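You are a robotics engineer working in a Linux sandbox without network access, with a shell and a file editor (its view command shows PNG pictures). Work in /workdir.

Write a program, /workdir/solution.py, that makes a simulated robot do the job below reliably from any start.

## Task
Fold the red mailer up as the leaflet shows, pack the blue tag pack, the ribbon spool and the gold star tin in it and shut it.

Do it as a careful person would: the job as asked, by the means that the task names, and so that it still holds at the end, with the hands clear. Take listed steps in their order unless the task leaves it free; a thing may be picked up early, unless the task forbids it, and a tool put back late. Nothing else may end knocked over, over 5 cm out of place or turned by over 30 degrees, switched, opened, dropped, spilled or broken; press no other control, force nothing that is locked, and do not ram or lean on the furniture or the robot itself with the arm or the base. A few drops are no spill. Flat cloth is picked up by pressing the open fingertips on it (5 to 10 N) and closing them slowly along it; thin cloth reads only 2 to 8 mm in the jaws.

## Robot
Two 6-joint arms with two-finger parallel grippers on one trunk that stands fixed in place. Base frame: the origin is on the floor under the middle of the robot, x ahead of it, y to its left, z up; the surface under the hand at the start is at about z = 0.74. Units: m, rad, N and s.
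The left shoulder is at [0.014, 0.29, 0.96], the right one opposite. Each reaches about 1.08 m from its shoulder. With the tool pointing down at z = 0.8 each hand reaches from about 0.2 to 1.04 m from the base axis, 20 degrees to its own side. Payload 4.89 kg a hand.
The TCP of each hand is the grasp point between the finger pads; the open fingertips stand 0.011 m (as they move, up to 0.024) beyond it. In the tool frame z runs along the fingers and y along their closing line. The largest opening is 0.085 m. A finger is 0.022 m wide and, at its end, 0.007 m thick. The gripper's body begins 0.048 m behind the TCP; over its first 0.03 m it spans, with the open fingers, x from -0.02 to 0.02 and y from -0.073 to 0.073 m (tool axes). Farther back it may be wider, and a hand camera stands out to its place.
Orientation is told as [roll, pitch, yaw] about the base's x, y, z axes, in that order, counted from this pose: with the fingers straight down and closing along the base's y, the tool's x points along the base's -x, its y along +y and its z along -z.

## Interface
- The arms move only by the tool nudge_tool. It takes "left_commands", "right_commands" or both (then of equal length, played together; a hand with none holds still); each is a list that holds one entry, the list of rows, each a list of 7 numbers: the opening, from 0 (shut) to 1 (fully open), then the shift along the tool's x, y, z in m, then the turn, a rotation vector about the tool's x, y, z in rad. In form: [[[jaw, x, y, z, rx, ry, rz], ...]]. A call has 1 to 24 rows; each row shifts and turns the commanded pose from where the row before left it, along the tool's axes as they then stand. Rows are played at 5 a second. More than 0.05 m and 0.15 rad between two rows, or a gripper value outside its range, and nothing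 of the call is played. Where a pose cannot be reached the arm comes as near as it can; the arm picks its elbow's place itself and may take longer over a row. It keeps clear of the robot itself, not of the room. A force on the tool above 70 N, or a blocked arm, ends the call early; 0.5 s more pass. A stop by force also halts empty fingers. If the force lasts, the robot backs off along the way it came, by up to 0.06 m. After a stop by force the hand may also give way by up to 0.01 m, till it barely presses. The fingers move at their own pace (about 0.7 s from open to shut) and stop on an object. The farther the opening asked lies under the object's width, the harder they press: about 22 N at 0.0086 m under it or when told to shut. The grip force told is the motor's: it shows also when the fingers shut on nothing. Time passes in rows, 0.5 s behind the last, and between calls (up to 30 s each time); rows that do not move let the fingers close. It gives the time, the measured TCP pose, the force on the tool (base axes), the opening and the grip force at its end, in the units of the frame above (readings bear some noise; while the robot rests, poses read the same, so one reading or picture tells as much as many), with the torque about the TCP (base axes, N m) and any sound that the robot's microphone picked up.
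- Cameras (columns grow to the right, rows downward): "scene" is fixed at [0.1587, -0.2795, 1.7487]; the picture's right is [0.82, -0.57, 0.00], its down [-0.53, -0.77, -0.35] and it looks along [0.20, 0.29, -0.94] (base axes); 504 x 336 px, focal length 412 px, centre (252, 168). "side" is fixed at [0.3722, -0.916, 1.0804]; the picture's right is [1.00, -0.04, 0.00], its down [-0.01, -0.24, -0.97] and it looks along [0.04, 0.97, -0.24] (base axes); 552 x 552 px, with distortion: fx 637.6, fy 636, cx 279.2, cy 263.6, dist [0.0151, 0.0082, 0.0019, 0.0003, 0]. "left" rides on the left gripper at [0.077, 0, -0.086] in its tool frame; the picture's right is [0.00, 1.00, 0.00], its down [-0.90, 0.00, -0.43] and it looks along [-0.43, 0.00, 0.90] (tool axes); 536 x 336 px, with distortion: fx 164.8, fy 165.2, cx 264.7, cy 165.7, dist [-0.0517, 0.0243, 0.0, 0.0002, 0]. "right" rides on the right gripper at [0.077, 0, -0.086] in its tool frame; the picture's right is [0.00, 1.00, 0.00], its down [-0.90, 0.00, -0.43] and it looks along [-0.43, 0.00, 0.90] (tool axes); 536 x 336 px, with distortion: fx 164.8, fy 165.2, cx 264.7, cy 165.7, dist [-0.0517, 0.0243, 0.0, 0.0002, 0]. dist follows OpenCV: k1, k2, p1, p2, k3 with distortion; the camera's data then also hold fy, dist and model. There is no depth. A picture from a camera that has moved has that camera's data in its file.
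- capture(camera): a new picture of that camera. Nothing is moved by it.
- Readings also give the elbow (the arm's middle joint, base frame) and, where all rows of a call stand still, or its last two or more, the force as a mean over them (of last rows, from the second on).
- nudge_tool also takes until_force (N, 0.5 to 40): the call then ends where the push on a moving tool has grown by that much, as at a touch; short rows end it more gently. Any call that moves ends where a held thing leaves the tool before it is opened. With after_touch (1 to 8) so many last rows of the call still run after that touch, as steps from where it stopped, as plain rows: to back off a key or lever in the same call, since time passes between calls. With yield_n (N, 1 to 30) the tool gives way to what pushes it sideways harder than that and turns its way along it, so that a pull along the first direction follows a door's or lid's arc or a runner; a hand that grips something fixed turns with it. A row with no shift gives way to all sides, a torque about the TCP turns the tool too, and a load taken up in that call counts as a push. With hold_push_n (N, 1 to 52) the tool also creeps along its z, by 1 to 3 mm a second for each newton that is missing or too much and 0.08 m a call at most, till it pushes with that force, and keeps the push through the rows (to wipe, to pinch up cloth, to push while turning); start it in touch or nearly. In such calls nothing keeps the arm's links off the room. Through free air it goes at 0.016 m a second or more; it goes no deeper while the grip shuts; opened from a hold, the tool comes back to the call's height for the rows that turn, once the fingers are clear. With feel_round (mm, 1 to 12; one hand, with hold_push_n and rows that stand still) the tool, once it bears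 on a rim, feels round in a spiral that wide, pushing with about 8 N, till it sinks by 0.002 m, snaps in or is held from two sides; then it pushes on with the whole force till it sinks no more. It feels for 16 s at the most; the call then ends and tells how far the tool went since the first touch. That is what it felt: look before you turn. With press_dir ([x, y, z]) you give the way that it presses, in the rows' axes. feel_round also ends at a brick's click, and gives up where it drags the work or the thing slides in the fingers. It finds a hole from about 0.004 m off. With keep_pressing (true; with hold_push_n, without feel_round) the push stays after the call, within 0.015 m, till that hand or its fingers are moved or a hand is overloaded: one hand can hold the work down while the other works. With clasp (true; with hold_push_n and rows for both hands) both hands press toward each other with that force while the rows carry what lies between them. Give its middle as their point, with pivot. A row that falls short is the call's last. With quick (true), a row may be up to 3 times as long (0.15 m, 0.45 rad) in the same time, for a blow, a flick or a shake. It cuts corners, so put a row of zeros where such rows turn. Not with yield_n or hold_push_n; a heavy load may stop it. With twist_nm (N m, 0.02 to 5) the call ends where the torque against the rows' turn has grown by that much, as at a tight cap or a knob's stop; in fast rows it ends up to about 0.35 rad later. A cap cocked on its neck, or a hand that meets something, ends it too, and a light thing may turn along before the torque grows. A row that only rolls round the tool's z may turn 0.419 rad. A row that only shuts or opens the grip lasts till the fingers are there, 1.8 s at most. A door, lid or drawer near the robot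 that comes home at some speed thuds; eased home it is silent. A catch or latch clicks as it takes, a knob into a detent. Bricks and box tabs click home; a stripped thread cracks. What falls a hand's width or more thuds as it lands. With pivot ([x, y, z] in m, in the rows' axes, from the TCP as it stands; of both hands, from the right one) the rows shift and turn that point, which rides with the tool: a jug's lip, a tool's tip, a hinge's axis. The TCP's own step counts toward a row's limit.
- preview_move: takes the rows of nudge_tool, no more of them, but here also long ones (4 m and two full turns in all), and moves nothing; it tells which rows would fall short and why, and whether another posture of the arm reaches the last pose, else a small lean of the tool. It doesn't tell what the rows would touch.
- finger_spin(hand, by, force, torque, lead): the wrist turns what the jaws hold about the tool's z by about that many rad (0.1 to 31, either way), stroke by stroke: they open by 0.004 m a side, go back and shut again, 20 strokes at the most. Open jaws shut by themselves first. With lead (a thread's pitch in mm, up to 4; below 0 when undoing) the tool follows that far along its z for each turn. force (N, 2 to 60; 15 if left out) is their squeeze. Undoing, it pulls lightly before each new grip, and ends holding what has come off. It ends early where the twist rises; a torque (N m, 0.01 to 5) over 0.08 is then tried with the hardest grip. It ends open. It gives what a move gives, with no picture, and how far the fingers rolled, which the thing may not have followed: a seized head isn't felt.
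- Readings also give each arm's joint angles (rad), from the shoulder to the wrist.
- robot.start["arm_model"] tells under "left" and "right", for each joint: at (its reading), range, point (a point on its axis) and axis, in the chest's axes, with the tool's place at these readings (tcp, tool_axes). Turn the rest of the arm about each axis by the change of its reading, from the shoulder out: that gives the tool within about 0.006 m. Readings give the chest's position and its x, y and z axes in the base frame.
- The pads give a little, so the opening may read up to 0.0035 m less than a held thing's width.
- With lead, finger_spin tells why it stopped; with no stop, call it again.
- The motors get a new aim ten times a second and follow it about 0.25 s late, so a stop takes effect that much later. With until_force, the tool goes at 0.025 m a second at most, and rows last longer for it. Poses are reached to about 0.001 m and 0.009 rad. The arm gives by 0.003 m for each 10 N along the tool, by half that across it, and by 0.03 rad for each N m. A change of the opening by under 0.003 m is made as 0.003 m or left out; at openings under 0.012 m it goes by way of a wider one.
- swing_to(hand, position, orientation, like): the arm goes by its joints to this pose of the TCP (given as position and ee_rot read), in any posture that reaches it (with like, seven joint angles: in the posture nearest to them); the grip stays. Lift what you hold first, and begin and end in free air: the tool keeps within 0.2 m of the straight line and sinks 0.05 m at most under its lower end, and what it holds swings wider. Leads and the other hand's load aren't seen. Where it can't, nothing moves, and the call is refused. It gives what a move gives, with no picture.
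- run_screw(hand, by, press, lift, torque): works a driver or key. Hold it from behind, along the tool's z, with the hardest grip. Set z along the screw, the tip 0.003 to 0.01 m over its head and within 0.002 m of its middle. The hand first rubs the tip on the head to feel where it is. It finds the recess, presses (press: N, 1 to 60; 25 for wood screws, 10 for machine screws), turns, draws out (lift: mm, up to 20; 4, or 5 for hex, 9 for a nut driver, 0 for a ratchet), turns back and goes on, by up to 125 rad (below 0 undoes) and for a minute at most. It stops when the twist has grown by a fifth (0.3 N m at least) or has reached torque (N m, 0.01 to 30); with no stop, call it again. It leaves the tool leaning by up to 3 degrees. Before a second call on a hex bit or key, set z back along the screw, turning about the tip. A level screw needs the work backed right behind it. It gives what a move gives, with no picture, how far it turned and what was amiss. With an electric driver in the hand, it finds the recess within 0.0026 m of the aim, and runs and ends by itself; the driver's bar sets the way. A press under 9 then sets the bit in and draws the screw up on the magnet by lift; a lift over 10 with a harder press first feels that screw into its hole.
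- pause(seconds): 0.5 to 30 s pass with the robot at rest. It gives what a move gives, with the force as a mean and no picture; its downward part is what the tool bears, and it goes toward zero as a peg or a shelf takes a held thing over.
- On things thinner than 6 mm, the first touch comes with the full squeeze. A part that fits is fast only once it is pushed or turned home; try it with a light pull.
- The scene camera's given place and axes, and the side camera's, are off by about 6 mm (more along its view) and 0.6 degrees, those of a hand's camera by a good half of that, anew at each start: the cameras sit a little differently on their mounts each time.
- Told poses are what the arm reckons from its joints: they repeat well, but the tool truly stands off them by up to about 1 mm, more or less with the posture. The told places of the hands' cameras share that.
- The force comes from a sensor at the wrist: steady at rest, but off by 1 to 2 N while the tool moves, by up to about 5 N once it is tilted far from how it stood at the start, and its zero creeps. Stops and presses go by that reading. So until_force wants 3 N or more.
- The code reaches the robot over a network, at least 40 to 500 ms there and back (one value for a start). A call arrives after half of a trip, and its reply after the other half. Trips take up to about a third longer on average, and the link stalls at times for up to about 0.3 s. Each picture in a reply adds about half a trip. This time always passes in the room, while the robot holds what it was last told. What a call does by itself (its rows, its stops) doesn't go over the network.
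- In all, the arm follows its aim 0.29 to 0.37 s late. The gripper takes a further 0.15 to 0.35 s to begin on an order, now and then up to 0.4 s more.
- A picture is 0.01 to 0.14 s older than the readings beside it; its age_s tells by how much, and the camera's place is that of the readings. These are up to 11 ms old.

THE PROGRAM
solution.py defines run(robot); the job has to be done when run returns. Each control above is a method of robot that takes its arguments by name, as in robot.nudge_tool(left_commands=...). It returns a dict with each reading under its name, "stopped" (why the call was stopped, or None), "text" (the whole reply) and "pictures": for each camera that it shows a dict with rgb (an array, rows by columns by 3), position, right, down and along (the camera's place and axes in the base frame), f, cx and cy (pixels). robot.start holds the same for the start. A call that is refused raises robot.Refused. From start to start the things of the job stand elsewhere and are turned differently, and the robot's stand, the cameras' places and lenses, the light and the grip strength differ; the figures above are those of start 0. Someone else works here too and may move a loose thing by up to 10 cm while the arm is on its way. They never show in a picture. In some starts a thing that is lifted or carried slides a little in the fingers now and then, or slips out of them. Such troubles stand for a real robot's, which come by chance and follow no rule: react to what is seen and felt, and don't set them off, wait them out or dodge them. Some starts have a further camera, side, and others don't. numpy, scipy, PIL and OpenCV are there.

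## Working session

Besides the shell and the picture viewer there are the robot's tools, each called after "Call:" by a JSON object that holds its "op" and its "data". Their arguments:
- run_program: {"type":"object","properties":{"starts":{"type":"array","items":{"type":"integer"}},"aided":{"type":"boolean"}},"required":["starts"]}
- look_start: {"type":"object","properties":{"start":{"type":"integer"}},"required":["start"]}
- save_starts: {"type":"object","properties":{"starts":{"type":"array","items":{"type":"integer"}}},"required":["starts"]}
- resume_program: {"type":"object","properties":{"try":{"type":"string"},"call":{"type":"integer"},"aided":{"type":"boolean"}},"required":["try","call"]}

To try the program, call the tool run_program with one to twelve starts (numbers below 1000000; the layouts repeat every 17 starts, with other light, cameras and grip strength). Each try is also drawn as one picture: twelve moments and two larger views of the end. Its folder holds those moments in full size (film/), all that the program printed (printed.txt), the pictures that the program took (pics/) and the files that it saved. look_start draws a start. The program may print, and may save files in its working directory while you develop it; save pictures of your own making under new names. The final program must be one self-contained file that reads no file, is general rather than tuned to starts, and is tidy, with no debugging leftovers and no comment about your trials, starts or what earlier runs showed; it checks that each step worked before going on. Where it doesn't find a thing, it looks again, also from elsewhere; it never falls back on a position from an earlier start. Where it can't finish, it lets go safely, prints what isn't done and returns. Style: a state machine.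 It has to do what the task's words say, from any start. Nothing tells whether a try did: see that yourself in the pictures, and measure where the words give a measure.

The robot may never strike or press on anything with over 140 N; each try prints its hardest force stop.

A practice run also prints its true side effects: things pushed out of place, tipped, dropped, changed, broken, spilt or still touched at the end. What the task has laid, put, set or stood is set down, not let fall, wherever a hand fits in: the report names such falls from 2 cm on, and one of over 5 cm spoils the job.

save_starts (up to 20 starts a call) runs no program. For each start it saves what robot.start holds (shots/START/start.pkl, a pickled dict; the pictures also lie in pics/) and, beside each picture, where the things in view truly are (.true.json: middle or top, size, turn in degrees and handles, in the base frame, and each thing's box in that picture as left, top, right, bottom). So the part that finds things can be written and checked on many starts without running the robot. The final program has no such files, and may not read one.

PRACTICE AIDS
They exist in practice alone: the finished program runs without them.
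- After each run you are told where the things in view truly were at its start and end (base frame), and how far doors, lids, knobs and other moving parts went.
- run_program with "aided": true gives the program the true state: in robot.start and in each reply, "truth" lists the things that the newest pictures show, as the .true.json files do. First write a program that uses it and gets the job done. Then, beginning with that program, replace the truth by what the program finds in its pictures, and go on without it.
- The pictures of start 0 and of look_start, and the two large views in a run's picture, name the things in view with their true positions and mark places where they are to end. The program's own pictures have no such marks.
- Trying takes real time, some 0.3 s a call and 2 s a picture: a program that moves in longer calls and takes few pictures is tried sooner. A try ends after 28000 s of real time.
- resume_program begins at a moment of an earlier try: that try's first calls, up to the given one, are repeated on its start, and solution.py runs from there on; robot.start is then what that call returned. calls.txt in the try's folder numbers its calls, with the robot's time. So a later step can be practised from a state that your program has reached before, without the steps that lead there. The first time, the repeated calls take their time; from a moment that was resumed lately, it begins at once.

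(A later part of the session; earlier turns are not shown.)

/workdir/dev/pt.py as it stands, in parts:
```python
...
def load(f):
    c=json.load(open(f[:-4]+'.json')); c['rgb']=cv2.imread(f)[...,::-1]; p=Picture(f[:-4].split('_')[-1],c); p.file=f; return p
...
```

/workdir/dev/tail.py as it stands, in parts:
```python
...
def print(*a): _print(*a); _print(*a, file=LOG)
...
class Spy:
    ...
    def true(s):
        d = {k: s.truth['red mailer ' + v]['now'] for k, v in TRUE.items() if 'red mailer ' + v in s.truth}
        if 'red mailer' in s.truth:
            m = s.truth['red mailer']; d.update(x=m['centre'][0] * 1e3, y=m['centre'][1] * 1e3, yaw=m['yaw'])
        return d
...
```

Call:
{"op": "run_program", "data": {"starts": [323,324,325,326,334,335,336,337,338,339]}}

```text
start 323: the program ran to its end; ended at 656 s after 344 calls; force stops 0; side effects: none; picture: runs/071_start323/film.png
truly, at the start (base frame, m): red mailer middle [0.33, 0.094, 0.741], turned -75.0 degrees; blue tag pack middle [0.455, -0.27, 0.756], turned -78.0 degrees; red mailer inside top [0.334, 0.095, 0.743], turned -75.0 degrees; ribbon spool middle [0.279, -0.308, 0.756], turned -78.0 degrees; gold star tin middle [0.367, -0.289, 0.756], turned -78.0 degrees; red mailer right lid wing middle [0.547, 0.04, 0.741], turned to 0.0 degrees (shut 90.0, open 0.0); goods board middle [0.367, -0.289, 0.744], turned -78.0 degrees; red mailer right back ear middle [0.454, 0.006, 0.741], turned to 0.0 degrees (shut 90.0, open 0.0); red mailer lid middle [0.518, 0.146, 0.741], turned to -0.0 degrees (shut 90.0, open 0.0); red mailer tuck flap middle [0.607, 0.17, 0.741], turned to -0.0 degrees (shut 90.0, open 0.0); red mailer back wall middle [0.425, 0.12, 0.741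], turned to -0.0 degrees (shut 90.0, open 0.0); mailer leaflet middle [0.817, 0.146, 0.873], turned -84.0 degrees; red mailer right outer wall middle [0.364, -0.031, 0.741], turned to 0.0 degrees (shut 90.0, open 0.0); red mailer right wall top middle [0.375, -0.07, 0.741], turned to 0.0 degrees (shut 90.0, open 0.0); red mailer right inner wall middle [0.385, -0.107, 0.741], turned to 0.0 degrees (shut 90.0, open 0.0); red mailer left lid wing middle [0.489, 0.251, 0.741], turned to 0.0 degrees (shut 90.0, open 0.0)
truly, at the end (base frame, m): red mailer middle [0.555, 0.091, 0.741], turned -88.0 degrees; blue tag pack middle [0.56, 0.138, 0.751], turned 2.0 degrees; red mailer inside top [0.559, 0.091, 0.743], turned -88.0 degrees; ribbon spool middle [0.585, 0.073, 0.751], turned 12.0 degrees; gold star tin middle [0.53, 0.072, 0.751], turned -78.0 degrees; red mailer right wall top middle [0.557, 0.001, 0.814], turned to 91.9 degrees (shut 90.0, open 0.0); red mailer left wall top middle [0.552, 0.181, 0.814], turned to 92.4 degrees (shut 90.0, open 0.0); red mailer right front ear middle [0.523, 0.0, 0.777], turned to 89.5 degrees (shut 90.0, open 0.0); red mailer left front ear middle [0.518, 0.18, 0.777], turned to 89.5 degrees (shut 90.0, open 0.0); red mailer right outer wall middle [0.557, -0.003, 0.778], turned to 89.6 degrees (shut 90.0, open 0.0); red mailer left outer wall middle [0.552, 0.184, 0.778], turned to 89.6 degrees (shut 90.0, open 0.0); red mailer right lid wing middle [0.558, 0.012, 0.785], turned to 95.9 degrees (shut 90.0, open 0.0); red mailer left lid wing middle [0.554, 0.169, 0.785], turned to 97.2 degrees (shut 90.0, open 0.0); red mailer right inner wall middle [0.557, 0.005, 0.778], turned to 87.5 degrees (shut 90.0, open 0.0);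 red mailer left inner wall middle [0.552, 0.177, 0.778], turned to 87.0 degrees (shut 90.0, open 0.0); red mailer right back ear middle [0.59, 0.002, 0.776], turned to 89.6 degrees (shut 90.0, open 0.0)
truly, parts that move: red mailer right lid wing turns from 90 (shut) to 0 (open) degrees: 0 at the start, 0 to 166.5 on the way, 95.9 at the end; red mailer right back ear turns from 90 (shut) to 0 (open) degrees: 0 at the start, -74.8 to 151.5 on the way, 89.6 at the end; red mailer lid turns from 90 (shut) to 0 (open) degrees: -0 at the start, -3.1 to 91.2 on the way, 91.2 at the end; red mailer tuck flap turns from 90 (shut) to 0 (open) degrees: -0 at the start, -6.7 to 107.6 on the way, 88.5 at the end; red mailer back wall turns from 90 (shut) to 0 (open) degrees: -0 at the start, -0 to 161.5 on the way, 91 at the end; red mailer right outer wall turns from 90 (shut) to 0 (open) degrees: 0 at the start, -3.3 to 90.4 on the way, 89.6 at the end; red mailer right wall top turns from 90 (shut) to 0 (open) degrees: 0 at the start, -4.1 to 94.3 on the way, 91.9 at the end; red mailer right inner wall turns from 90 (shut) to 0 (open) degrees: 0 at the start, 0 to 129.7 on the way, 87.5 at the end
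search
survey
raise lid
set wall back wall
raise front
set wall front wall
fold ears right
fold ears left
raise side left
roll side left
raise side right
roll side right
pack blue tag pack
make room
make room
pack ribbon spool
pack gold star tin
fold wing left
fold wing right
bend flap
shut lid
inspect
The mailer is folded, packed and shut.

start 324: the program ran to its end; ended at 649 s after 343 calls; force stops 0; side effects: none; picture: runs/071_start324/film.png
truly, at the start (base frame, m): red mailer middle [0.365, 0.1, 0.741], turned -62.0 degrees; blue tag pack middle [0.505, -0.225, 0.756], turned -96.0 degrees; red mailer inside top [0.369, 0.101, 0.743], turned -62.0 degrees; ribbon spool middle [0.326, -0.207, 0.756], turned -96.0 degrees; gold star tin middle [0.415, -0.216, 0.756], turned -96.0 degrees; red mailer lid middle [0.536, 0.192, 0.741], turned to -0.0 degrees (shut 90.0, open 0.0); red mailer back wall middle [0.452, 0.146, 0.741], turned to -0.0 degrees (shut 90.0, open 0.0); red mailer tuck flap middle [0.618, 0.236, 0.741], turned to -0.0 degrees (shut 90.0, open 0.0); red mailer right lid wing middle [0.588, 0.095, 0.741], turned to 0.0 degrees (shut 90.0, open 0.0); red mailer left lid wing middle [0.485, 0.288, 0.741], turned to 0.0 degrees (shut 90.0, open 0.0); red mailer right back ear middle [0.506, 0.042, 0.741], turned to 0.0 degrees (shut 90.0, open 0.0); red mailer left back ear middle [0.395, 0.249, 0.741], turned to 0.0 degrees (shut 90.0, open 0.0); red mailer right outer wall middle [0.427, -0.015, 0.741], turned to 0.0 degrees (shut 90.0, open 0.0); red mailer left outer wall middle [0.304, 0.214, 0.741], turned to 0.0 degrees (shut 90.0, open 0.0); red mailer right wall top middle [0.446, -0.05, 0.741], turned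 to 0.0 degrees (shut 90.0, open 0.0); goods board middle [0.415, -0.216, 0.744], turned -96.0 degrees
truly, at the end (base frame, m): red mailer middle [0.613, 0.135, 0.741], turned -88.0 degrees; blue tag pack middle [0.613, 0.183, 0.751], turned -176.0 degrees; red mailer inside top [0.617, 0.135, 0.743], turned -88.0 degrees; ribbon spool middle [0.643, 0.119, 0.751], turned -65.0 degrees; gold star tin middle [0.588, 0.117, 0.751], turned -95.0 degrees; red mailer left wall top middle [0.609, 0.225, 0.814], turned to 92.6 degrees (shut 90.0, open 0.0); red mailer right wall top middle [0.616, 0.045, 0.814], turned to 92.0 degrees (shut 90.0, open 0.0); red mailer right front ear middle [0.582, 0.044, 0.777], turned to 89.5 degrees (shut 90.0, open 0.0); red mailer left front ear middle [0.575, 0.224, 0.777], turned to 89.5 degrees (shut 90.0, open 0.0); red mailer left outer wall middle [0.609, 0.229, 0.778], turned to 89.6 degrees (shut 90.0, open 0.0); red mailer right outer wall middle [0.616, 0.042, 0.778], turned to 89.6 degrees (shut 90.0, open 0.0); red mailer right lid wing middle [0.617, 0.056, 0.785], turned to 96.0 degrees (shut 90.0, open 0.0); red mailer left lid wing middle [0.611, 0.214, 0.785], turned to 96.6 degrees (shut 90.0, open 0.0); red mailer right inner wall middle [0.616, 0.049, 0.778], turned to 87.4 degrees (shut 90.0, open 0.0); red mailer left inner wall middle [0.609, 0.221, 0.778], turned to 86.8 degrees (shut 90.0, open 0.0); red mailer left back ear middle [0.642, 0.226, 0.776], turned to 89.6 degrees (shut 90.0, open 0.0)
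truly, parts that move: red mailer lid turns from 90 (shut) to 0 (open) degrees: -0 at the start, -3.3 to 91.2 on the way, 91.2 at the end; red mailer back wall turns from 90 (shut) to 0 (open) degrees: -0 at the start, -0 to 161.4 on the way, 91 at the end; red mailer tuck flap turns from 90 (shut) to 0 (open) degrees: -0 at the start, -6.7 to 105.6 on the way, 88.5 at the end; red mailer right lid wing turns from 90 (shut) to 0 (open) degrees: 0 at the start, 0 to 165.2 on the way, 96 at the end; red mailer left lid wing turns from 90 (shut) to 0 (open) degrees: 0 at the start, 0 to 166.4 on the way, 96.6 at the end; red mailer right back ear turns from 90 (shut) to 0 (open) degrees: 0 at the start, -74.5 to 152.5 on the way, 89.6 at the end; red mailer left back ear turns from 90 (shut) to 0 (open) degrees: 0 at the start, -74.5 to 151 on the way, 89.6 at the end; red mailer right outer wall turns from 90 (shut) to 0 (open) degrees: 0 at the start, -0.8 to 90.4 on the way, 89.6 at the end
search
survey
raise lid
set wall back wall
raise front
set wall front wall
fold ears right
fold ears left
raise side left
roll side left
raise side right
roll side right
pack blue tag pack
make room
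make room
pack ribbon spool
pack gold star tin
fold wing left
fold wing right
bend flap
shut lid
inspect
The mailer is folded, packed and shut.

start 325: the program ran to its end; ended at 651 s after 339 calls; force stops 0; side effects: none; picture: runs/071_start325/film.png
truly, at the start (base frame, m): red mailer middle [0.338, 0.141, 0.741], turned -96.0 degrees; blue tag pack middle [0.492, -0.188, 0.756], turned -92.0 degrees; red mailer inside top [0.342, 0.141, 0.743], turned -96.0 degrees; ribbon spool middle [0.312, -0.181, 0.756], turned -92.0 degrees; gold star tin middle [0.402, -0.185, 0.756], turned -92.0 degrees; red mailer lid middle [0.531, 0.121, 0.741], turned to -0.0 degrees (shut 90.0, open 0.0); red mailer left lid wing middle [0.543, 0.23, 0.741], turned to 0.0 degrees (shut 90.0, open 0.0); red mailer tuck flap middle [0.623, 0.112, 0.741], turned to -0.0 degrees (shut 90.0, open 0.0); red mailer back wall middle [0.435, 0.131, 0.741], turned to -0.0 degrees (shut 90.0, open 0.0); red mailer left back ear middle [0.446, 0.248, 0.741], turned to 0.0 degrees (shut 90.0, open 0.0); red mailer right lid wing middle [0.52, 0.012, 0.741], turned to 0.0 degrees (shut 90.0, open 0.0); mailer leaflet middle [0.798, 0.071, 0.873], turned -94.0 degrees; red mailer right back ear middle [0.422, 0.014, 0.741], turned to 0.0 degrees (shut 90.0, open 0.0); advent wreath leaflet middle [0.634, -0.7, 0.833], turned -90.0 degrees; red mailer left outer wall middle [0.351, 0.271, 0.741], turned to 0.0 degrees (shut 90.0, open 0.0); red mailer left wall top middle [0.355, 0.31, 0.741], turned to 0.0 degrees (shut 90.0, open 0.0)
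truly, at the end (base frame, m): red mailer middle [0.525, 0.201, 0.741], turned -93.0 degrees; blue tag pack middle [0.531, 0.249, 0.751], turned -1.0 degrees; red mailer inside top [0.529, 0.201, 0.743], turned -93.0 degrees; ribbon spool middle [0.553, 0.183, 0.751], turned -91.0 degrees; gold star tin middle [0.5, 0.185, 0.751], turned -91.0 degrees; red mailer right wall top middle [0.52, 0.111, 0.814], turned to 92.0 degrees (shut 90.0, open 0.0); red mailer left wall top middle [0.529, 0.291, 0.814], turned to 92.7 degrees (shut 90.0, open 0.0); red mailer right front ear middle [0.486, 0.113, 0.777], turned to 89.5 degrees (shut 90.0, open 0.0); red mailer left front ear middle [0.495, 0.293, 0.777], turned to 89.6 degrees (shut 90.0, open 0.0); red mailer right outer wall middle [0.52, 0.108, 0.778], turned to 89.6 degrees (shut 90.0, open 0.0); red mailer right lid wing middle [0.522, 0.122, 0.785], turned to 96.4 degrees (shut 90.0, open 0.0); red mailer left outer wall middle [0.529, 0.294, 0.778], turned to 89.6 degrees (shut 90.0, open 0.0); red mailer left lid wing middle [0.53, 0.28, 0.785], turned to 95.9 degrees (shut 90.0, open 0.0); red mailer right inner wall middle [0.52, 0.115, 0.778], turned to 87.4 degrees (shut 90.0, open 0.0); red mailer left inner wall middle [0.529, 0.287, 0.778], turned to 86.8 degrees (shut 90.0, open 0.0); red mailer right back ear middle [0.553, 0.109, 0.776], turned to 89.6 degrees (shut 90.0, open 0.0)
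truly, parts that move: red mailer lid turns from 90 (shut) to 0 (open) degrees: -0 at the start, -3.7 to 91.2 on the way, 91.2 at the end; red mailer left lid wing turns from 90 (shut) to 0 (open) degrees: 0 at the start, 0 to 166.8 on the way, 95.9 at the end; red mailer tuck flap turns from 90 (shut) to 0 (open) degrees: -0 at the start, -6.7 to 108.4 on the way, 88.5 at the end; red mailer back wall turns from 90 (shut) to 0 (open) degrees: -0 at the start, -0 to 161.7 on the way, 91 at the end; red mailer left back ear turns from 90 (shut) to 0 (open) degrees: 0 at the start, -75.7 to 151.3 on the way, 89.6 at the end; red mailer right lid wing turns from 90 (shut) to 0 (open) degrees: 0 at the start, 0 to 167 on the way, 96.4 at the end; red mailer right back ear turns from 90 (shut) to 0 (open) degrees: 0 at the start, -75.7 to 152.1 on the way, 89.6 at the end; red mailer left outer wall turns from 90 (shut) to 0 (open) degrees: 0 at the start, 0 to 90.4 on the way, 89.6 at the end
search
survey
raise lid
set wall back wall
raise front
set wall front wall
fold ears right
fold ears left
raise side left
roll side left
raise side right
roll side right
pack blue tag pack
make room
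make room
pack ribbon spool
pack gold star tin
fold wing left
fold wing right
bend flap
shut lid
inspect
The mailer is folded, packed and shut.

start 326: the program ran to its end; ended at 780 s after 341 calls; force stops 0; side effects: none; picture: runs/071_start326/film.png
truly, at the start (base frame, m): red mailer middle [0.382, 0.092, 0.741], turned -62.0 degrees; blue tag pack middle [0.529, -0.259, 0.756], turned -92.0 degrees; red mailer inside top [0.385, 0.093, 0.743], turned -62.0 degrees; ribbon spool middle [0.349, -0.253, 0.756], turned -92.0 degrees; gold star tin middle [0.439, -0.256, 0.756], turned -92.0 degrees; red mailer tuck flap middle [0.635, 0.228, 0.741], turned to -0.0 degrees (shut 90.0, open 0.0); red mailer lid middle [0.553, 0.184, 0.741], turned to -0.0 degrees (shut 90.0, open 0.0); red mailer right lid wing middle [0.605, 0.087, 0.741], turned to 0.0 degrees (shut 90.0, open 0.0); red mailer left lid wing middle [0.501, 0.28, 0.741], turned to 0.0 degrees (shut 90.0, open 0.0); red mailer back wall middle [0.468, 0.138, 0.741], turned to -0.0 degrees (shut 90.0, open 0.0); red mailer right back ear middle [0.523, 0.034, 0.741], turned to 0.0 degrees (shut 90.0, open 0.0); red mailer left back ear middle [0.411, 0.241, 0.741], turned to 0.0 degrees (shut 90.0, open 0.0); red mailer right outer wall middle [0.444, -0.023, 0.741], turned to 0.0 degrees (shut 90.0, open 0.0); goods board middle [0.439, -0.256, 0.744], turned -92.0 degrees; red mailer right wall top middle [0.462, -0.058, 0.741], turned to 0.0 degrees (shut 90.0, open 0.0); mailer leaflet middle [0.911, -0.009, 0.873], turned -94.0 degrees
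truly, at the end (base frame, m): red mailer middle [0.614, 0.095, 0.741], turned -88.0 degrees; blue tag pack middle [0.617, 0.142, 0.751], turned -177.0 degrees; red mailer inside top [0.618, 0.095, 0.743], turned -88.0 degrees; ribbon spool middle [0.644, 0.077, 0.751], turned -61.0 degrees; gold star tin middle [0.589, 0.075, 0.751], turned -92.0 degrees; red mailer right wall top middle [0.616, 0.004, 0.814], turned to 91.9 degrees (shut 90.0, open 0.0); red mailer left wall top middle [0.611, 0.185, 0.814], turned to 92.5 degrees (shut 90.0, open 0.0); red mailer right front ear middle [0.582, 0.003, 0.777], turned to 89.5 degrees (shut 90.0, open 0.0); red mailer left front ear middle [0.577, 0.184, 0.777], turned to 89.5 degrees (shut 90.0, open 0.0); red mailer right outer wall middle [0.616, 0.001, 0.778], turned to 89.6 degrees (shut 90.0, open 0.0); red mailer left outer wall middle [0.611, 0.188, 0.778], turned to 89.6 degrees (shut 90.0, open 0.0); red mailer right lid wing middle [0.617, 0.016, 0.785], turned to 97.3 degrees (shut 90.0, open 0.0); red mailer left lid wing middle [0.612, 0.173, 0.785], turned to 97.3 degrees (shut 90.0, open 0.0); red mailer right inner wall middle [0.616, 0.008, 0.778], turned to 87.6 degrees (shut 90.0, open 0.0); red mailer left inner wall middle [0.611, 0.181, 0.778], turned to 86.9 degrees (shut 90.0, open 0.0); red mailer right back ear middle [0.649, 0.005, 0.776], turned to 89.6 degrees (shut 90.0, open 0.0)
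truly, parts that move: red mailer tuck flap turns from 90 (shut) to 0 (open) degrees: -0 at the start, -6.3 to 108.4 on the way, 88.5 at the end; red mailer lid turns from 90 (shut) to 0 (open) degrees: -0 at the start, -3.4 to 91.2 on the way, 91.2 at the end; red mailer right lid wing turns from 90 (shut) to 0 (open) degrees: 0 at the start, 0 to 165.8 on the way, 97.3 at the end; red mailer left lid wing turns from 90 (shut) to 0 (open) degrees: 0 at the start, 0 to 166.5 on the way, 97.3 at the end; red mailer back wall turns from 90 (shut) to 0 (open) degrees: -0 at the start, -0 to 161.2 on the way, 91 at the end; red mailer right back ear turns from 90 (shut) to 0 (open) degrees: 0 at the start, -74 to 152.6 on the way, 89.6 at the end; red mailer left back ear turns from 90 (shut) to 0 (open) degrees: 0 at the start, -74 to 152.8 on the way, 89.6 at the end; red mailer right outer wall turns from 90 (shut) to 0 (open) degrees: 0 at the start, -0.1 to 90.4 on the way, 89.6 at the end
search
survey
raise lid
set wall back wall
raise front
set wall front wall
fold ears right
fold ears left
raise side left
roll side left
raise side right
roll side right
pack blue tag pack
make room
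make room
pack ribbon spool
pack gold star tin
fold wing left
fold wing right
bend flap
shut lid
inspect
The mailer is folded, packed and shut.

start 334: the program ran to its end; ended at 793 s after 339 calls; force stops 0; side effects: none; picture: runs/071_start334/film.png
truly, at the start (base frame, m): red mailer middle [0.406, 0.103, 0.741], turned -85.0 degrees; blue tag pack middle [0.548, -0.285, 0.756], turned -87.0 degrees; red mailer inside top [0.41, 0.104, 0.743], turned -85.0 degrees; ribbon spool middle [0.368, -0.293, 0.756], turned -87.0 degrees; gold star tin middle [0.458, -0.289, 0.756], turned -87.0 degrees; goods board middle [0.458, -0.289, 0.744], turned -87.0 degrees; red mailer back wall middle [0.504, 0.111, 0.741], turned to -0.0 degrees (shut 90.0, open 0.0); red mailer lid middle [0.6, 0.119, 0.741], turned to -0.0 degrees (shut 90.0, open 0.0); red mailer right lid wing middle [0.609, 0.01, 0.741], turned to 0.0 degrees (shut 90.0, open 0.0); red mailer right back ear middle [0.512, -0.006, 0.741], turned to 0.0 degrees (shut 90.0, open 0.0); red mailer left lid wing middle [0.591, 0.228, 0.741], turned to 0.0 degrees (shut 90.0, open 0.0); red mailer left back ear middle [0.493, 0.228, 0.741], turned to 0.0 degrees (shut 90.0, open 0.0); red mailer tuck flap middle [0.693, 0.127, 0.741], turned to -0.0 degrees (shut 90.0, open 0.0); red mailer right outer wall middle [0.417, -0.026, 0.741], turned to 0.0 degrees (shut 90.0, open 0.0); red mailer right inner wall middle [0.424, -0.105, 0.741], turned to 0.0 degrees (shut 90.0, open 0.0); red mailer left outer wall middle [0.396, 0.233, 0.741], turned to 0.0 degrees (shut 90.0, open 0.0)
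truly, at the end (base frame, m): red mailer middle [0.611, 0.096, 0.741], turned -87.0 degrees; blue tag pack middle [0.614, 0.146, 0.751], turned 6.0 degrees; red mailer inside top [0.615, 0.097, 0.743], turned -87.0 degrees; ribbon spool middle [0.642, 0.082, 0.751], turned -56.0 degrees; gold star tin middle [0.586, 0.079, 0.751], turned -86.0 degrees; red mailer right wall top middle [0.615, 0.006, 0.814], turned to 91.7 degrees (shut 90.0, open 0.0); red mailer left wall top middle [0.607, 0.187, 0.814], turned to 92.5 degrees (shut 90.0, open 0.0); red mailer right front ear middle [0.581, 0.005, 0.777], turned to 89.5 degrees (shut 90.0, open 0.0); red mailer left front ear middle [0.573, 0.185, 0.777], turned to 89.6 degrees (shut 90.0, open 0.0); red mailer right outer wall middle [0.616, 0.003, 0.778], turned to 89.6 degrees (shut 90.0, open 0.0); red mailer left outer wall middle [0.607, 0.19, 0.778], turned to 89.6 degrees (shut 90.0, open 0.0); red mailer right lid wing middle [0.616, 0.019, 0.785], turned to 99.3 degrees (shut 90.0, open 0.0); red mailer left lid wing middle [0.609, 0.175, 0.785], turned to 96.6 degrees (shut 90.0, open 0.0); red mailer right inner wall middle [0.615, 0.01, 0.778], turned to 87.8 degrees (shut 90.0, open 0.0); red mailer left inner wall middle [0.607, 0.183, 0.778], turned to 86.9 degrees (shut 90.0, open 0.0); red mailer right back ear middle [0.649, 0.008, 0.776], turned to 89.6 degrees (shut 90.0, open 0.0)
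truly, parts that move: red mailer back wall turns from 90 (shut) to 0 (open) degrees: -0 at the start, -0 to 161.2 on the way, 91 at the end; red mailer lid turns from 90 (shut) to 0 (open) degrees: -0 at the start, -3.4 to 91.2 on the way, 91.2 at the end; red mailer right lid wing turns from 90 (shut) to 0 (open) degrees: 0 at the start, 0 to 169.4 on the way, 99.3 at the end; red mailer right back ear turns from 90 (shut) to 0 (open) degrees: 0 at the start, -74.2 to 153.5 on the way, 89.6 at the end; red mailer left lid wing turns from 90 (shut) to 0 (open) degrees: 0 at the start, 0 to 165 on the way, 96.6 at the end; red mailer left back ear turns from 90 (shut) to 0 (open) degrees: 0 at the start, -74.2 to 151.3 on the way, 89.6 at the end; red mailer tuck flap turns from 90 (shut) to 0 (open) degrees: -0 at the start, -6.2 to 106.7 on the way, 88.5 at the end; red mailer right outer wall turns from 90 (shut) to 0 (open) degrees: 0 at the start, 0 to 90.4 on the way, 89.6 at the end
search
survey
raise lid
set wall back wall
raise front
set wall front wall
fold ears right
fold ears left
raise side left
roll side left
raise side right
roll side right
pack blue tag pack
make room
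make room
pack ribbon spool
pack gold star tin
fold wing left
fold wing right
bend flap
shut lid
inspect
The mailer is folded, packed and shut.

start 335: the program ran to its end; ended at 647 s after 341 calls; force stops 0; side effects: none; picture: runs/071_start335/film.png
truly, at the start (base frame, m): red mailer middle [0.319, 0.172, 0.741], turned -79.0 degrees; blue tag pack middle [0.492, -0.225, 0.756], turned -92.0 degrees; red mailer inside top [0.322, 0.173, 0.743], turned -79.0 degrees; ribbon spool middle [0.312, -0.219, 0.756], turned -92.0 degrees; gold star tin middle [0.402, -0.222, 0.756], turned -92.0 degrees; red mailer right lid wing middle [0.531, 0.103, 0.741], turned to 0.0 degrees (shut 90.0, open 0.0); red mailer lid middle [0.509, 0.21, 0.741], turned to 0.0 degrees (shut 90.0, open 0.0); red mailer tuck flap middle [0.6, 0.228, 0.741], turned to -0.0 degrees (shut 90.0, open 0.0); red mailer back wall middle [0.415, 0.191, 0.741], turned to -0.0 degrees (shut 90.0, open 0.0); red mailer right back ear middle [0.436, 0.076, 0.741], turned to 0.0 degrees (shut 90.0, open 0.0); red mailer left lid wing middle [0.488, 0.318, 0.741], turned to 0.0 degrees (shut 90.0, open 0.0); red mailer left back ear middle [0.39, 0.307, 0.741], turned to 0.0 degrees (shut 90.0, open 0.0); red mailer right outer wall middle [0.344, 0.045, 0.741], turned to 0.0 degrees (shut 90.0, open 0.0); red mailer right wall top middle [0.352, 0.006, 0.741], turned to 0.0 degrees (shut 90.0, open 0.0); goods board middle [0.402, -0.222, 0.744], turned -92.0 degrees; red mailer right inner wall middle [0.359, -0.033, 0.741], turned to 0.0 degrees (shut 90.0, open 0.0)
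truly, at the end (base frame, m): red mailer middle [0.584, 0.133, 0.741], turned -93.0 degrees; blue tag pack middle [0.591, 0.18, 0.751], turned -2.0 degrees; red mailer inside top [0.588, 0.133, 0.743], turned -93.0 degrees; ribbon spool middle [0.613, 0.113, 0.751], turned -62.0 degrees; gold star tin middle [0.559, 0.115, 0.751], turned -92.0 degrees; red mailer right wall top middle [0.58, 0.043, 0.814], turned to 92.0 degrees (shut 90.0, open 0.0); red mailer left wall top middle [0.589, 0.223, 0.814], turned to 92.6 degrees (shut 90.0, open 0.0); red mailer right front ear middle [0.545, 0.045, 0.777], turned to 89.5 degrees (shut 90.0, open 0.0); red mailer left front ear middle [0.555, 0.225, 0.777], turned to 89.5 degrees (shut 90.0, open 0.0); red mailer right outer wall middle [0.579, 0.04, 0.778], turned to 89.6 degrees (shut 90.0, open 0.0); red mailer left outer wall middle [0.59, 0.226, 0.778], turned to 89.6 degrees (shut 90.0, open 0.0); red mailer right lid wing middle [0.581, 0.054, 0.785], turned to 96.6 degrees (shut 90.0, open 0.0); red mailer left lid wing middle [0.59, 0.211, 0.785], turned to 97.2 degrees (shut 90.0, open 0.0); red mailer right inner wall middle [0.58, 0.047, 0.778], turned to 87.5 degrees (shut 90.0, open 0.0); red mailer left inner wall middle [0.589, 0.219, 0.778], turned to 86.9 degrees (shut 90.0, open 0.0); red mailer right back ear middle [0.613, 0.041, 0.776], turned to 89.6 degrees (shut 90.0, open 0.0)
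truly, parts that move: red mailer right lid wing turns from 90 (shut) to 0 (open) degrees: 0 at the start, 0 to 165.7 on the way, 96.6 at the end; red mailer lid turns from 90 (shut) to 0 (open) degrees: 0 at the start, -3.4 to 91.2 on the way, 91.2 at the end; red mailer tuck flap turns from 90 (shut) to 0 (open) degrees: -0 at the start, -7.2 to 108.4 on the way, 88.5 at the end; red mailer back wall turns from 90 (shut) to 0 (open) degrees: -0 at the start, -0 to 161.6 on the way, 91 at the end; red mailer right back ear turns from 90 (shut) to 0 (open) degrees: 0 at the start, -75.2 to 151.6 on the way, 89.6 at the end; red mailer left lid wing turns from 90 (shut) to 0 (open) degrees: 0 at the start, 0 to 167.7 on the way, 97.2 at the end; red mailer left back ear turns from 90 (shut) to 0 (open) degrees: 0 at the start, -75.2 to 151.9 on the way, 89.6 at the end; red mailer right outer wall turns from 90 (shut) to 0 (open) degrees: 0 at the start, -1.5 to 90.4 on the way, 89.6 at the end
search
survey
raise lid
set wall back wall
raise front
set wall front wall
fold ears right
fold ears left
raise side left
roll side left
raise side right
roll side right
pack blue tag pack
make room
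make room
pack ribbon spool
pack gold star tin
fold wing left
fold wing right
bend flap
shut lid
inspect
The mailer is folded, packed and shut.

start 336: the program ran to its end; ended at 633 s after 337 calls; force stops 0; side effects: none; picture: runs/071_start336/film.png
truly, at the start (base frame, m): red mailer middle [0.453, 0.184, 0.741], turned -89.0 degrees; blue tag pack middle [0.457, -0.286, 0.756], turned 179.0 degrees; red mailer inside top [0.457, 0.184, 0.743], turned -89.0 degrees; ribbon spool middle [0.458, -0.106, 0.757], turned 179.0 degrees; gold star tin middle [0.458, -0.196, 0.756], turned 179.0 degrees; red mailer back wall middle [0.551, 0.185, 0.741], turned to -0.0 degrees (shut 90.0, open 0.0); red mailer right back ear middle [0.551, 0.068, 0.741], turned to 0.0 degrees (shut 90.0, open 0.0); red mailer lid middle [0.647, 0.186, 0.741], turned to 0.0 degrees (shut 90.0, open 0.0); red mailer left back ear middle [0.548, 0.303, 0.741], turned to 0.0 degrees (shut 90.0, open 0.0); red mailer right outer wall middle [0.454, 0.054, 0.742], turned to 0.0 degrees (shut 90.0, open 0.0); red mailer left outer wall middle [0.451, 0.314, 0.741], turned to 0.0 degrees (shut 90.0, open 0.0); red mailer right lid wing middle [0.649, 0.077, 0.741], turned to 0.0 degrees (shut 90.0, open 0.0); red mailer left lid wing middle [0.646, 0.296, 0.741], turned to 0.0 degrees (shut 90.0, open 0.0); red mailer front wall middle [0.355, 0.183, 0.741], turned to 0.0 degrees (shut 90.0, open 0.0); red mailer right wall top middle [0.455, 0.014, 0.742], turned to -0.0 degrees (shut 90.0, open 0.0); goods board middle [0.458, -0.196, 0.744], turned 179.0 degrees
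truly, at the end (base frame, m): red mailer middle [0.655, 0.226, 0.741], turned -108.0 degrees; blue tag pack middle [0.672, 0.269, 0.751], turned 165.0 degrees; red mailer inside top [0.659, 0.224, 0.743], turned -108.0 degrees; ribbon spool middle [0.677, 0.197, 0.751], turned 178.0 degrees; gold star tin middle [0.626, 0.214, 0.751], turned 178.0 degrees; red mailer left wall top middle [0.682, 0.312, 0.814], turned to 92.7 degrees (shut 90.0, open 0.0); red mailer right wall top middle [0.628, 0.14, 0.814], turned to 92.1 degrees (shut 90.0, open 0.0); red mailer left front ear middle [0.65, 0.322, 0.777], turned to 89.5 degrees (shut 90.0, open 0.0); red mailer right front ear middle [0.595, 0.15, 0.777], turned to 89.5 degrees (shut 90.0, open 0.0); red mailer left outer wall middle [0.683, 0.315, 0.778], turned to 89.6 degrees (shut 90.0, open 0.0); red mailer right outer wall middle [0.627, 0.136, 0.778], turned to 89.6 degrees (shut 90.0, open 0.0); red mailer left lid wing middle [0.68, 0.3, 0.785], turned to 97.8 degrees (shut 90.0, open 0.0); red mailer right lid wing middle [0.632, 0.149, 0.785], turned to 93.5 degrees (shut 90.0, open 0.0); red mailer left inner wall middle [0.681, 0.308, 0.778], turned to 86.8 degrees (shut 90.0, open 0.0); red mailer right inner wall middle [0.629, 0.143, 0.778], turned to 87.3 degrees (shut 90.0, open 0.0); red mailer left back ear middle [0.714, 0.301, 0.776], turned to 89.6 degrees (shut 90.0, open 0.0)
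truly, parts that move: red mailer back wall turns from 90 (shut) to 0 (open) degrees: -0 at the start, -0 to 160.9 on the way, 91 at the end; red mailer right back ear turns from 90 (shut) to 0 (open) degrees: 0 at the start, -72.9 to 150.8 on the way, 89.6 at the end; red mailer lid turns from 90 (shut) to 0 (open) degrees: 0 at the start, -3.6 to 91.2 on the way, 91.2 at the end; red mailer left back ear turns from 90 (shut) to 0 (open) degrees: 0 at the start, -72.9 to 152.2 on the way, 89.6 at the end; red mailer right outer wall turns from 90 (shut) to 0 (open) degrees: 0 at the start, -0.9 to 90.5 on the way, 89.6 at the end; red mailer left outer wall turns from 90 (shut) to 0 (open) degrees: 0 at the start, 0 to 90.4 on the way, 89.6 at the end; red mailer right lid wing turns from 90 (shut) to 0 (open) degrees: 0 at the start, 0 to 162.6 on the way, 93.5 at the end; red mailer left lid wing turns from 90 (shut) to 0 (open) degrees: 0 at the start, 0 to 167.5 on the way, 97.8 at the end
search
survey
raise lid
set wall back wall
raise front
set wall front wall
fold ears right
fold ears left
raise side left
roll side left
raise side right
roll side right
pack blue tag pack
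make room
make room
pack ribbon spool
pack gold star tin
fold wing left
fold wing right
bend flap
shut lid
inspect
The mailer is folded, packed and shut.

start 337: the program ran to its end; ended at 721 s after 341 calls; force stops 0; side effects: none; picture: runs/071_start337/film.png
truly, at the start (base frame, m): red mailer middle [0.447, 0.252, 0.741], turned -84.0 degrees; blue tag pack middle [0.574, -0.131, 0.756], turned -86.0 degrees; red mailer inside top [0.451, 0.253, 0.743], turned -84.0 degrees; ribbon spool middle [0.394, -0.143, 0.756], turned -86.0 degrees; gold star tin middle [0.484, -0.137, 0.756], turned -86.0 degrees; goods board middle [0.484, -0.137, 0.744], turned -86.0 degrees; red mailer left lid wing middle [0.63, 0.381, 0.741], turned to 0.0 degrees (shut 90.0, open 0.0); red mailer left back ear middle [0.531, 0.379, 0.741], turned to 0.0 degrees (shut 90.0, open 0.0); red mailer lid middle [0.641, 0.272, 0.741], turned to -0.0 degrees (shut 90.0, open 0.0); red mailer left wall top middle [0.43, 0.421, 0.741], turned to 0.0 degrees (shut 90.0, open 0.0); red mailer right inner wall middle [0.468, 0.044, 0.741], turned to 0.0 degrees (shut 90.0, open 0.0); red mailer left outer wall middle [0.434, 0.382, 0.741], turned to 0.0 degrees (shut 90.0, open 0.0); red mailer back wall middle [0.545, 0.262, 0.741], turned to -0.0 degrees (shut 90.0, open 0.0); red mailer left inner wall middle [0.426, 0.46, 0.741], turned to 0.0 degrees (shut 90.0, open 0.0); red mailer tuck flap middle [0.733, 0.281, 0.741], turned to -0.0 degrees (shut 90.0, open 0.0); red mailer right wall top middle [0.464, 0.083, 0.741], turned to 0.0 degrees (shut 90.0, open 0.0)
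truly, at the end (base frame, m): red mailer middle [0.625, 0.241, 0.741], turned -89.0 degrees; blue tag pack middle [0.626, 0.289, 0.751], turned 4.0 degrees; red mailer inside top [0.629, 0.241, 0.743], turned -89.0 degrees; ribbon spool middle [0.654, 0.224, 0.751], turned -86.0 degrees; gold star tin middle [0.6, 0.223, 0.751], turned -87.0 degrees; red mailer right wall top middle [0.627, 0.15, 0.814], turned to 91.9 degrees (shut 90.0, open 0.0); red mailer left wall top middle [0.622, 0.331, 0.814], turned to 92.5 degrees (shut 90.0, open 0.0); red mailer right front ear middle [0.593, 0.15, 0.777], turned to 89.5 degrees (shut 90.0, open 0.0); red mailer left front ear middle [0.588, 0.33, 0.777], turned to 89.5 degrees (shut 90.0, open 0.0); red mailer right outer wall middle [0.627, 0.147, 0.778], turned to 89.6 degrees (shut 90.0, open 0.0); red mailer left outer wall middle [0.622, 0.334, 0.778], turned to 89.6 degrees (shut 90.0, open 0.0); red mailer right lid wing middle [0.628, 0.162, 0.785], turned to 97.2 degrees (shut 90.0, open 0.0); red mailer left lid wing middle [0.624, 0.32, 0.785], turned to 95.6 degrees (shut 90.0, open 0.0); red mailer right inner wall middle [0.627, 0.154, 0.778], turned to 87.5 degrees (shut 90.0, open 0.0); red mailer left inner wall middle [0.622, 0.327, 0.778], turned to 87.0 degrees (shut 90.0, open 0.0); red mailer right back ear middle [0.66, 0.151, 0.776], turned to 89.6 degrees (shut 90.0, open 0.0)
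truly, parts that move: red mailer left lid wing turns from 90 (shut) to 0 (open) degrees: 0 at the start, 0 to 164.5 on the way, 95.6 at the end; red mailer left back ear turns from 90 (shut) to 0 (open) degrees: 0 at the start, -74 to 152.6 on the way, 89.6 at the end; red mailer lid turns from 90 (shut) to 0 (open) degrees: -0 at the start, -3.5 to 91.2 on the way, 91.2 at the end; red mailer left wall top turns from 90 (shut) to 0 (open) degrees: 0 at the start, -4.2 to 94.9 on the way, 92.5 at the end; red mailer right inner wall turns from 90 (shut) to 0 (open) degrees: 0 at the start, -0.1 to 129.5 on the way, 87.5 at the end; red mailer left outer wall turns from 90 (shut) to 0 (open) degrees: 0 at the start, 0 to 90.4 on the way, 89.6 at the end; red mailer back wall turns from 90 (shut) to 0 (open) degrees: -0 at the start, -0 to 161.2 on the way, 91 at the end; red mailer left inner wall turns from 90 (shut) to 0 (open) degrees: 0 at the start, 0 to 128.4 on the way, 87 at the end
search
survey
raise lid
set wall back wall
raise front
set wall front wall
fold ears right
fold ears left
raise side left
roll side left
raise side right
roll side right
pack blue tag pack
make room
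make room
pack ribbon spool
pack gold star tin
fold wing left
fold wing right
bend flap
shut lid
inspect
The mailer is folded, packed and shut.

start 338: the program ran to its end; ended at 687 s after 340 calls; force stops 0; side effects: none; picture: runs/071_start338/film.png
truly, at the start (base frame, m): red mailer middle [0.407, 0.256, 0.741], turned -68.0 degrees; blue tag pack middle [0.56, -0.115, 0.756], turned -92.0 degrees; red mailer inside top [0.41, 0.258, 0.743], turned -68.0 degrees; ribbon spool middle [0.38, -0.108, 0.756], turned -92.0 degrees; gold star tin middle [0.47, -0.111, 0.756], turned -92.0 degrees; red mailer tuck flap middle [0.673, 0.363, 0.741], turned to -0.0 degrees (shut 90.0, open 0.0); red mailer left lid wing middle [0.546, 0.43, 0.741], turned to 0.0 degrees (shut 90.0, open 0.0); red mailer lid middle [0.587, 0.329, 0.741], turned to -0.0 degrees (shut 90.0, open 0.0); goods board middle [0.47, -0.111, 0.744], turned -92.0 degrees; red mailer left back ear middle [0.453, 0.401, 0.741], turned to 0.0 degrees (shut 90.0, open 0.0); red mailer right inner wall middle [0.485, 0.062, 0.741], turned to 0.0 degrees (shut 90.0, open 0.0); red mailer back wall middle [0.498, 0.293, 0.741], turned to -0.0 degrees (shut 90.0, open 0.0); red mailer right lid wing middle [0.628, 0.227, 0.741], turned to 0.0 degrees (shut 90.0, open 0.0); red mailer right wall top middle [0.47, 0.099, 0.741], turned to 0.0 degrees (shut 90.0, open 0.0); red mailer right outer wall middle [0.455, 0.136, 0.741], turned to 0.0 degrees (shut 90.0, open 0.0); mailer leaflet middle [0.932, 0.261, 0.873], turned -80.0 degrees
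truly, at the end (base frame, m): red mailer middle [0.635, 0.242, 0.741], turned -93.0 degrees; blue tag pack middle [0.644, 0.289, 0.751], turned -1.0 degrees; red mailer inside top [0.639, 0.242, 0.743], turned -93.0 degrees; ribbon spool middle [0.663, 0.223, 0.751], turned -92.0 degrees; gold star tin middle [0.61, 0.225, 0.751], turned -92.0 degrees; red mailer left wall top middle [0.64, 0.332, 0.814], turned to 92.6 degrees (shut 90.0, open 0.0); red mailer right wall top middle [0.63, 0.152, 0.814], turned to 92.2 degrees (shut 90.0, open 0.0); red mailer left front ear middle [0.606, 0.334, 0.777], turned to 89.6 degrees (shut 90.0, open 0.0); red mailer right front ear middle [0.596, 0.154, 0.777], turned to 89.6 degrees (shut 90.0, open 0.0); red mailer left outer wall middle [0.641, 0.335, 0.778], turned to 89.6 degrees (shut 90.0, open 0.0); red mailer right outer wall middle [0.63, 0.148, 0.778], turned to 89.6 degrees (shut 90.0, open 0.0); red mailer left lid wing middle [0.641, 0.32, 0.785], turned to 97.5 degrees (shut 90.0, open 0.0); red mailer right lid wing middle [0.632, 0.163, 0.785], turned to 96.3 degrees (shut 90.0, open 0.0); red mailer left inner wall middle [0.64, 0.328, 0.778], turned to 86.8 degrees (shut 90.0, open 0.0); red mailer right inner wall middle [0.63, 0.155, 0.778], turned to 87.2 degrees (shut 90.0, open 0.0); red mailer left back ear middle [0.673, 0.33, 0.776], turned to 89.6 degrees (shut 90.0, open 0.0)
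truly, parts that move: red mailer tuck flap turns from 90 (shut) to 0 (open) degrees: -0 at the start, -7.3 to 109.3 on the way, 88.5 at the end; red mailer left lid wing turns from 90 (shut) to 0 (open) degrees: 0 at the start, 0 to 166.7 on the way, 97.5 at the end; red mailer lid turns from 90 (shut) to 0 (open) degrees: -0 at the start, -3.5 to 91.2 on the way, 91.2 at the end; red mailer left back ear turns from 90 (shut) to 0 (open) degrees: 0 at the start, -74.5 to 152.7 on the way, 89.6 at the end; red mailer right inner wall turns from 90 (shut) to 0 (open) degrees: 0 at the start, -0.1 to 129.5 on the way, 87.2 at the end; red mailer back wall turns from 90 (shut) to 0 (open) degrees: -0 at the start, -0 to 161.4 on the way, 91 at the end; red mailer right lid wing turns from 90 (shut) to 0 (open) degrees: 0 at the start, 0 to 164.5 on the way, 96.3 at the end; red mailer right wall top turns from 90 (shut) to 0 (open) degrees: 0 at the start, -3.9 to 94.1 on the way, 92.2 at the end
search
survey
raise lid
set wall back wall
raise front
set wall front wall
fold ears right
fold ears left
raise side left
roll side left
raise side right
roll side right
pack blue tag pack
make room
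make room
pack ribbon spool
pack gold star tin
fold wing left
fold wing right
bend flap
shut lid
inspect
The mailer is folded, packed and shut.

start 339: the program ran to its end; ended at 866 s after 433 calls; force stops 0; side effects: none; picture: runs/071_start339/film.png
truly, at the start (base frame, m): red mailer middle [0.699, 0.136, 0.741], turned -129.0 degrees; blue tag pack middle [0.542, -0.188, 0.756], turned -148.0 degrees; red mailer inside top [0.702, 0.134, 0.743], turned -129.0 degrees; ribbon spool middle [0.446, -0.036, 0.756], turned -148.0 degrees; gold star tin middle [0.494, -0.112, 0.756], turned -148.0 degrees; red mailer left front ear middle [0.698, 0.288, 0.741], turned to -0.0 degrees (shut 90.0, open 0.0); red mailer front wall middle [0.623, 0.198, 0.741], turned to 0.0 degrees (shut 90.0, open 0.0); red mailer left outer wall middle [0.781, 0.237, 0.741], turned to 0.0 degrees (shut 90.0, open 0.0); red mailer left wall top middle [0.806, 0.268, 0.741], turned to 0.0 degrees (shut 90.0, open 0.0); red mailer left inner wall middle [0.83, 0.299, 0.741], turned to 0.0 degrees (shut 90.0, open 0.0); goods board middle [0.494, -0.112, 0.744], turned -148.0 degrees; red mailer right inner wall middle [0.567, -0.026, 0.741], turned to 0.0 degrees (shut 90.0, open 0.0); red mailer left back ear middle [0.848, 0.167, 0.741], turned to 0.0 degrees (shut 90.0, open 0.0); red mailer right wall top middle [0.592, 0.004, 0.741], turned to 0.0 degrees (shut 90.0, open 0.0); red mailer right back ear middle [0.7, -0.016, 0.741], turned to 0.0 degrees (shut 90.0, open 0.0); red mailer right front ear middle [0.55, 0.106, 0.741], turned to -0.0 degrees (shut 90.0, open 0.0)
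truly, at the end (base frame, m): red mailer middle [0.709, 0.079, 0.741], turned -76.0 degrees; blue tag pack middle [0.7, 0.127, 0.751], turned 17.0 degrees; red mailer inside top [0.713, 0.08, 0.743], turned -76.0 degrees; ribbon spool middle [0.739, 0.069, 0.751], turned -147.0 degrees; gold star tin middle [0.688, 0.057, 0.751], turned -148.0 degrees; red mailer left lid wing middle [0.726, 0.163, 0.875], turned to 98.0 degrees (shut 90.0, open 0.0); red mailer right lid wing middle [0.763, 0.011, 0.875], turned to 97.4 degrees (shut 90.0, open 0.0); red mailer left wall top middle [0.687, 0.166, 0.814], turned to 91.7 degrees (shut 90.0, open 0.0); red mailer tuck flap middle [0.759, 0.091, 0.964], turned to 26.6 degrees (shut 90.0, open 0.0); red mailer left front ear middle [0.654, 0.158, 0.777], turned to 89.5 degrees (shut 90.0, open 0.0); red mailer left outer wall middle [0.686, 0.169, 0.778], turned to 89.6 degrees (shut 90.0, open 0.0); red mailer left inner wall middle [0.688, 0.163, 0.778], turned to 87.8 degrees (shut 90.0, open 0.0); red mailer right wall top middle [0.731, -0.009, 0.814], turned to 92.6 degrees (shut 90.0, open 0.0); red mailer left back ear middle [0.72, 0.174, 0.777], turned to 89.6 degrees (shut 90.0, open 0.0); red mailer lid middle [0.771, 0.094, 0.874], turned to -1.0 degrees (shut 90.0, open 0.0); red mailer right front ear middle [0.698, -0.017, 0.777], turned to 89.5 degrees (shut 90.0, open 0.0)
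truly, parts that move: red mailer left front ear turns from 90 (shut) to 0 (open) degrees: -0 at the start, -72.2 to 151.6 on the way, 89.5 at the end; red mailer front wall turns from 90 (shut) to 0 (open) degrees: 0 at the start, 0 to 160.9 on the way, 89.5 at the end; red mailer left outer wall turns from 90 (shut) to 0 (open) degrees: 0 at the start, -1.3 to 90.4 on the way, 89.6 at the end; red mailer left wall top turns from 90 (shut) to 0 (open) degrees: 0 at the start, -4.1 to 94.8 on the way, 91.7 at the end; red mailer left inner wall turns from 90 (shut) to 0 (open) degrees: 0 at the start, 0 to 128.4 on the way, 87.8 at the end; red mailer right inner wall turns from 90 (shut) to 0 (open) degrees: 0 at the start, 0 to 128.5 on the way, 86.9 at the end; red mailer left back ear turns from 90 (shut) to 0 (open) degrees: 0 at the start, -72.1 to 151.3 on the way, 89.6 at the end; red mailer right wall top turns from 90 (shut) to 0 (open) degrees: 0 at the start, -3.9 to 94.9 on the way, 92.6 at the end
ft
raise side left
roll side left
raise side right
roll side right
pack blue tag pack
make room
make room
pack ribbon spool
pack gold star tin
fold wing left
fold wing right
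bend flap
  setback: stopped in row 8 (right hand): the arm was blocked; the commanded pose is now the measured one
  the right hand could not get clear: stopped in row 3 (right hand): the arm was blocked; the commanded pose is now the measured one
bend flap
  setback: stopped in row 8 (right hand): the arm was blocked; the commanded pose is now the measured one
  the right hand could not get clear: stopped in row 3 (right hand): the arm was blocked (forearm on something outside); the commanded pose is now the measured one
bend flap
  setback: stopped in row 8 (right hand): the arm was blocked; the commanded pose is now the measured one
  the right hand could not get clear: stopped in row 3 (right hand): the arm was blocked (forearm on something outside); the commanded pose is now the measured one
bend flap
  setback: stopped in row 8 (right hand): the arm was blocked; the commanded pose is now the measured one
  the right hand could not get clear: stopped in row 3 (right hand): the arm was blocked (forearm on something outside); the commanded pose is now the measured one
bend flap
  setback: stopped in row 8 (right hand): the arm was blocked; the commanded pose is now the measured one
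  the right hand could not get clear: stopped in row 3 (right hand): the arm was blocked (forearm on something outside); the commanded pose is now the measured one
bend flap
  setback: stopped in row 8 (right hand): the arm was blocked; the commanded pose is now the measured one
  the right hand could not get clear: stopped in row 3 (right hand): the arm was blocked; the commanded pose is now the measured one
bend flap
  setback: stopped in row 8 (right hand): the arm was blocked; the commanded pose is now the measured one
  the right hand could not get clear: stopped in row 3 (right hand): the arm was blocked; the commanded pose is now the measured one
bend flap
  setback: stopped in row 8 (right hand): the arm was blocked; the commanded pose is now the measured one
  the right hand could not get clear: stopped in row 3 (right hand): the arm was blocked; the commanded pose is now the measured one
  the right hand could not get clear: stopped in row 3 (right hand): the arm was blocked (forearm on something outside); the commanded pose is now the measured one
Not done: "bend flap" and the steps after it.
```

```bash
cd /workdir && cp solution.py dev/solution_071.py; grep -v "setback\|could not" runs/071_start339/printed.txt | head -12 | tr '\n' ';'; echo; grep -A12 "=== ('bend_flap'" runs/070_start322/log.txt | cut -c1-130; grep "table\|room \[" runs/070_start322/log.txt; ls runs/071_start339/film; python3 - <<'EOF'
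import json,glob
d={}
for f in glob.glob('/workdir/shots/16/pics/*.true.json')+glob.glob('/workdir/shots/33/pics/*.true.json'):
    for t in json.load(open(f))['things']: d[t['name']]=t
for k,t in d.items():
    if 'red mailer' not in k: print(k,t.get('centre') or t.get('top'),t.get('size'),t.get('yaw'))
EOF
```

```text
search;survey;raise lid;set wall back wall;slide;slide;raise front;set wall front wall;fold ears right;fold ears left;raise side left;roll side left;
=== ('bend_flap',) after call 344
#345 hold:924 t671 l(-130.1,-29.7,124.6) 
#346 pin:882 t673 l(-96.5,-15.5,79.9) 
#347 pin:883 t675 l(-96.7,-15.2,72.9) F(0,-6,31) 
   saw x=705 y=86 yaw=-75 B=89 tk=25 F=88 agree 0.95
#350 bend_flap:1585 t680 r(19.8,41.8,234.0) F(-3,-0,2) w60.4 g0.0 
#351 bend_flap:1586 t683 r(20.1,42.4,234.1) F(-3,-0,3) w2.9 g34.8 
#352 bend_flap:1588 t687 r(20.1,16.9,197.2) F(-5,-4,7) w2.9 g34.6 
#353 bend_flap:1589 t692 r(169.6,-30.2,270.1) F(-5,-1,3) w34.0 g0.0 
#354 park:877 t695 r(169.7,-50.6,200.3) 
   saw x=705 y=86 yaw=-75 B=90 tk=47 F=87 agree 0.91
shut lid
=== ('shut_lid',) after call 357
   table [ 190. -170.] -44
   room [array([ 715.6,  156.2, -129. ]), array([690.,  80., -75.])]
#22 touch_table:949 t32 r(50.2,314.4,5.6) w25.2 g0.1 TOUCH 
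#97 touch_table:949 t176 r(35.1,-128.4,3.6) F(-1,1,3) w26.0 g0.0 TOUCH 
#164 touch_table:949 t332 l(-238.2,-17.2,-0.1) w26.0 g0.0 TOUCH 
#202 touch_table:949 t408 r(238.4,-18.0,3.4) w26.0 g0.1 TOUCH 
00_0s.png
01_44s.png
02_90s.png
03_144s.png
04_214s.png
05_302s.png
06_452s.png
07_494s.png
08_558s.png
09_625s.png
10_734s.png
11_866s.png
blue tag pack [0.542, -0.188, 0.756] [0.075, 0.045, 0.016] -148.0
ribbon spool [0.446, -0.036, 0.756] [0.054, 0.054, 0.016] -148.0
gold star tin [0.494, -0.112, 0.756] [0.05, 0.05, 0.016] -148.0
goods board [0.494, -0.112, 0.744] [0.11, 0.27, 0.008] -148.0
```

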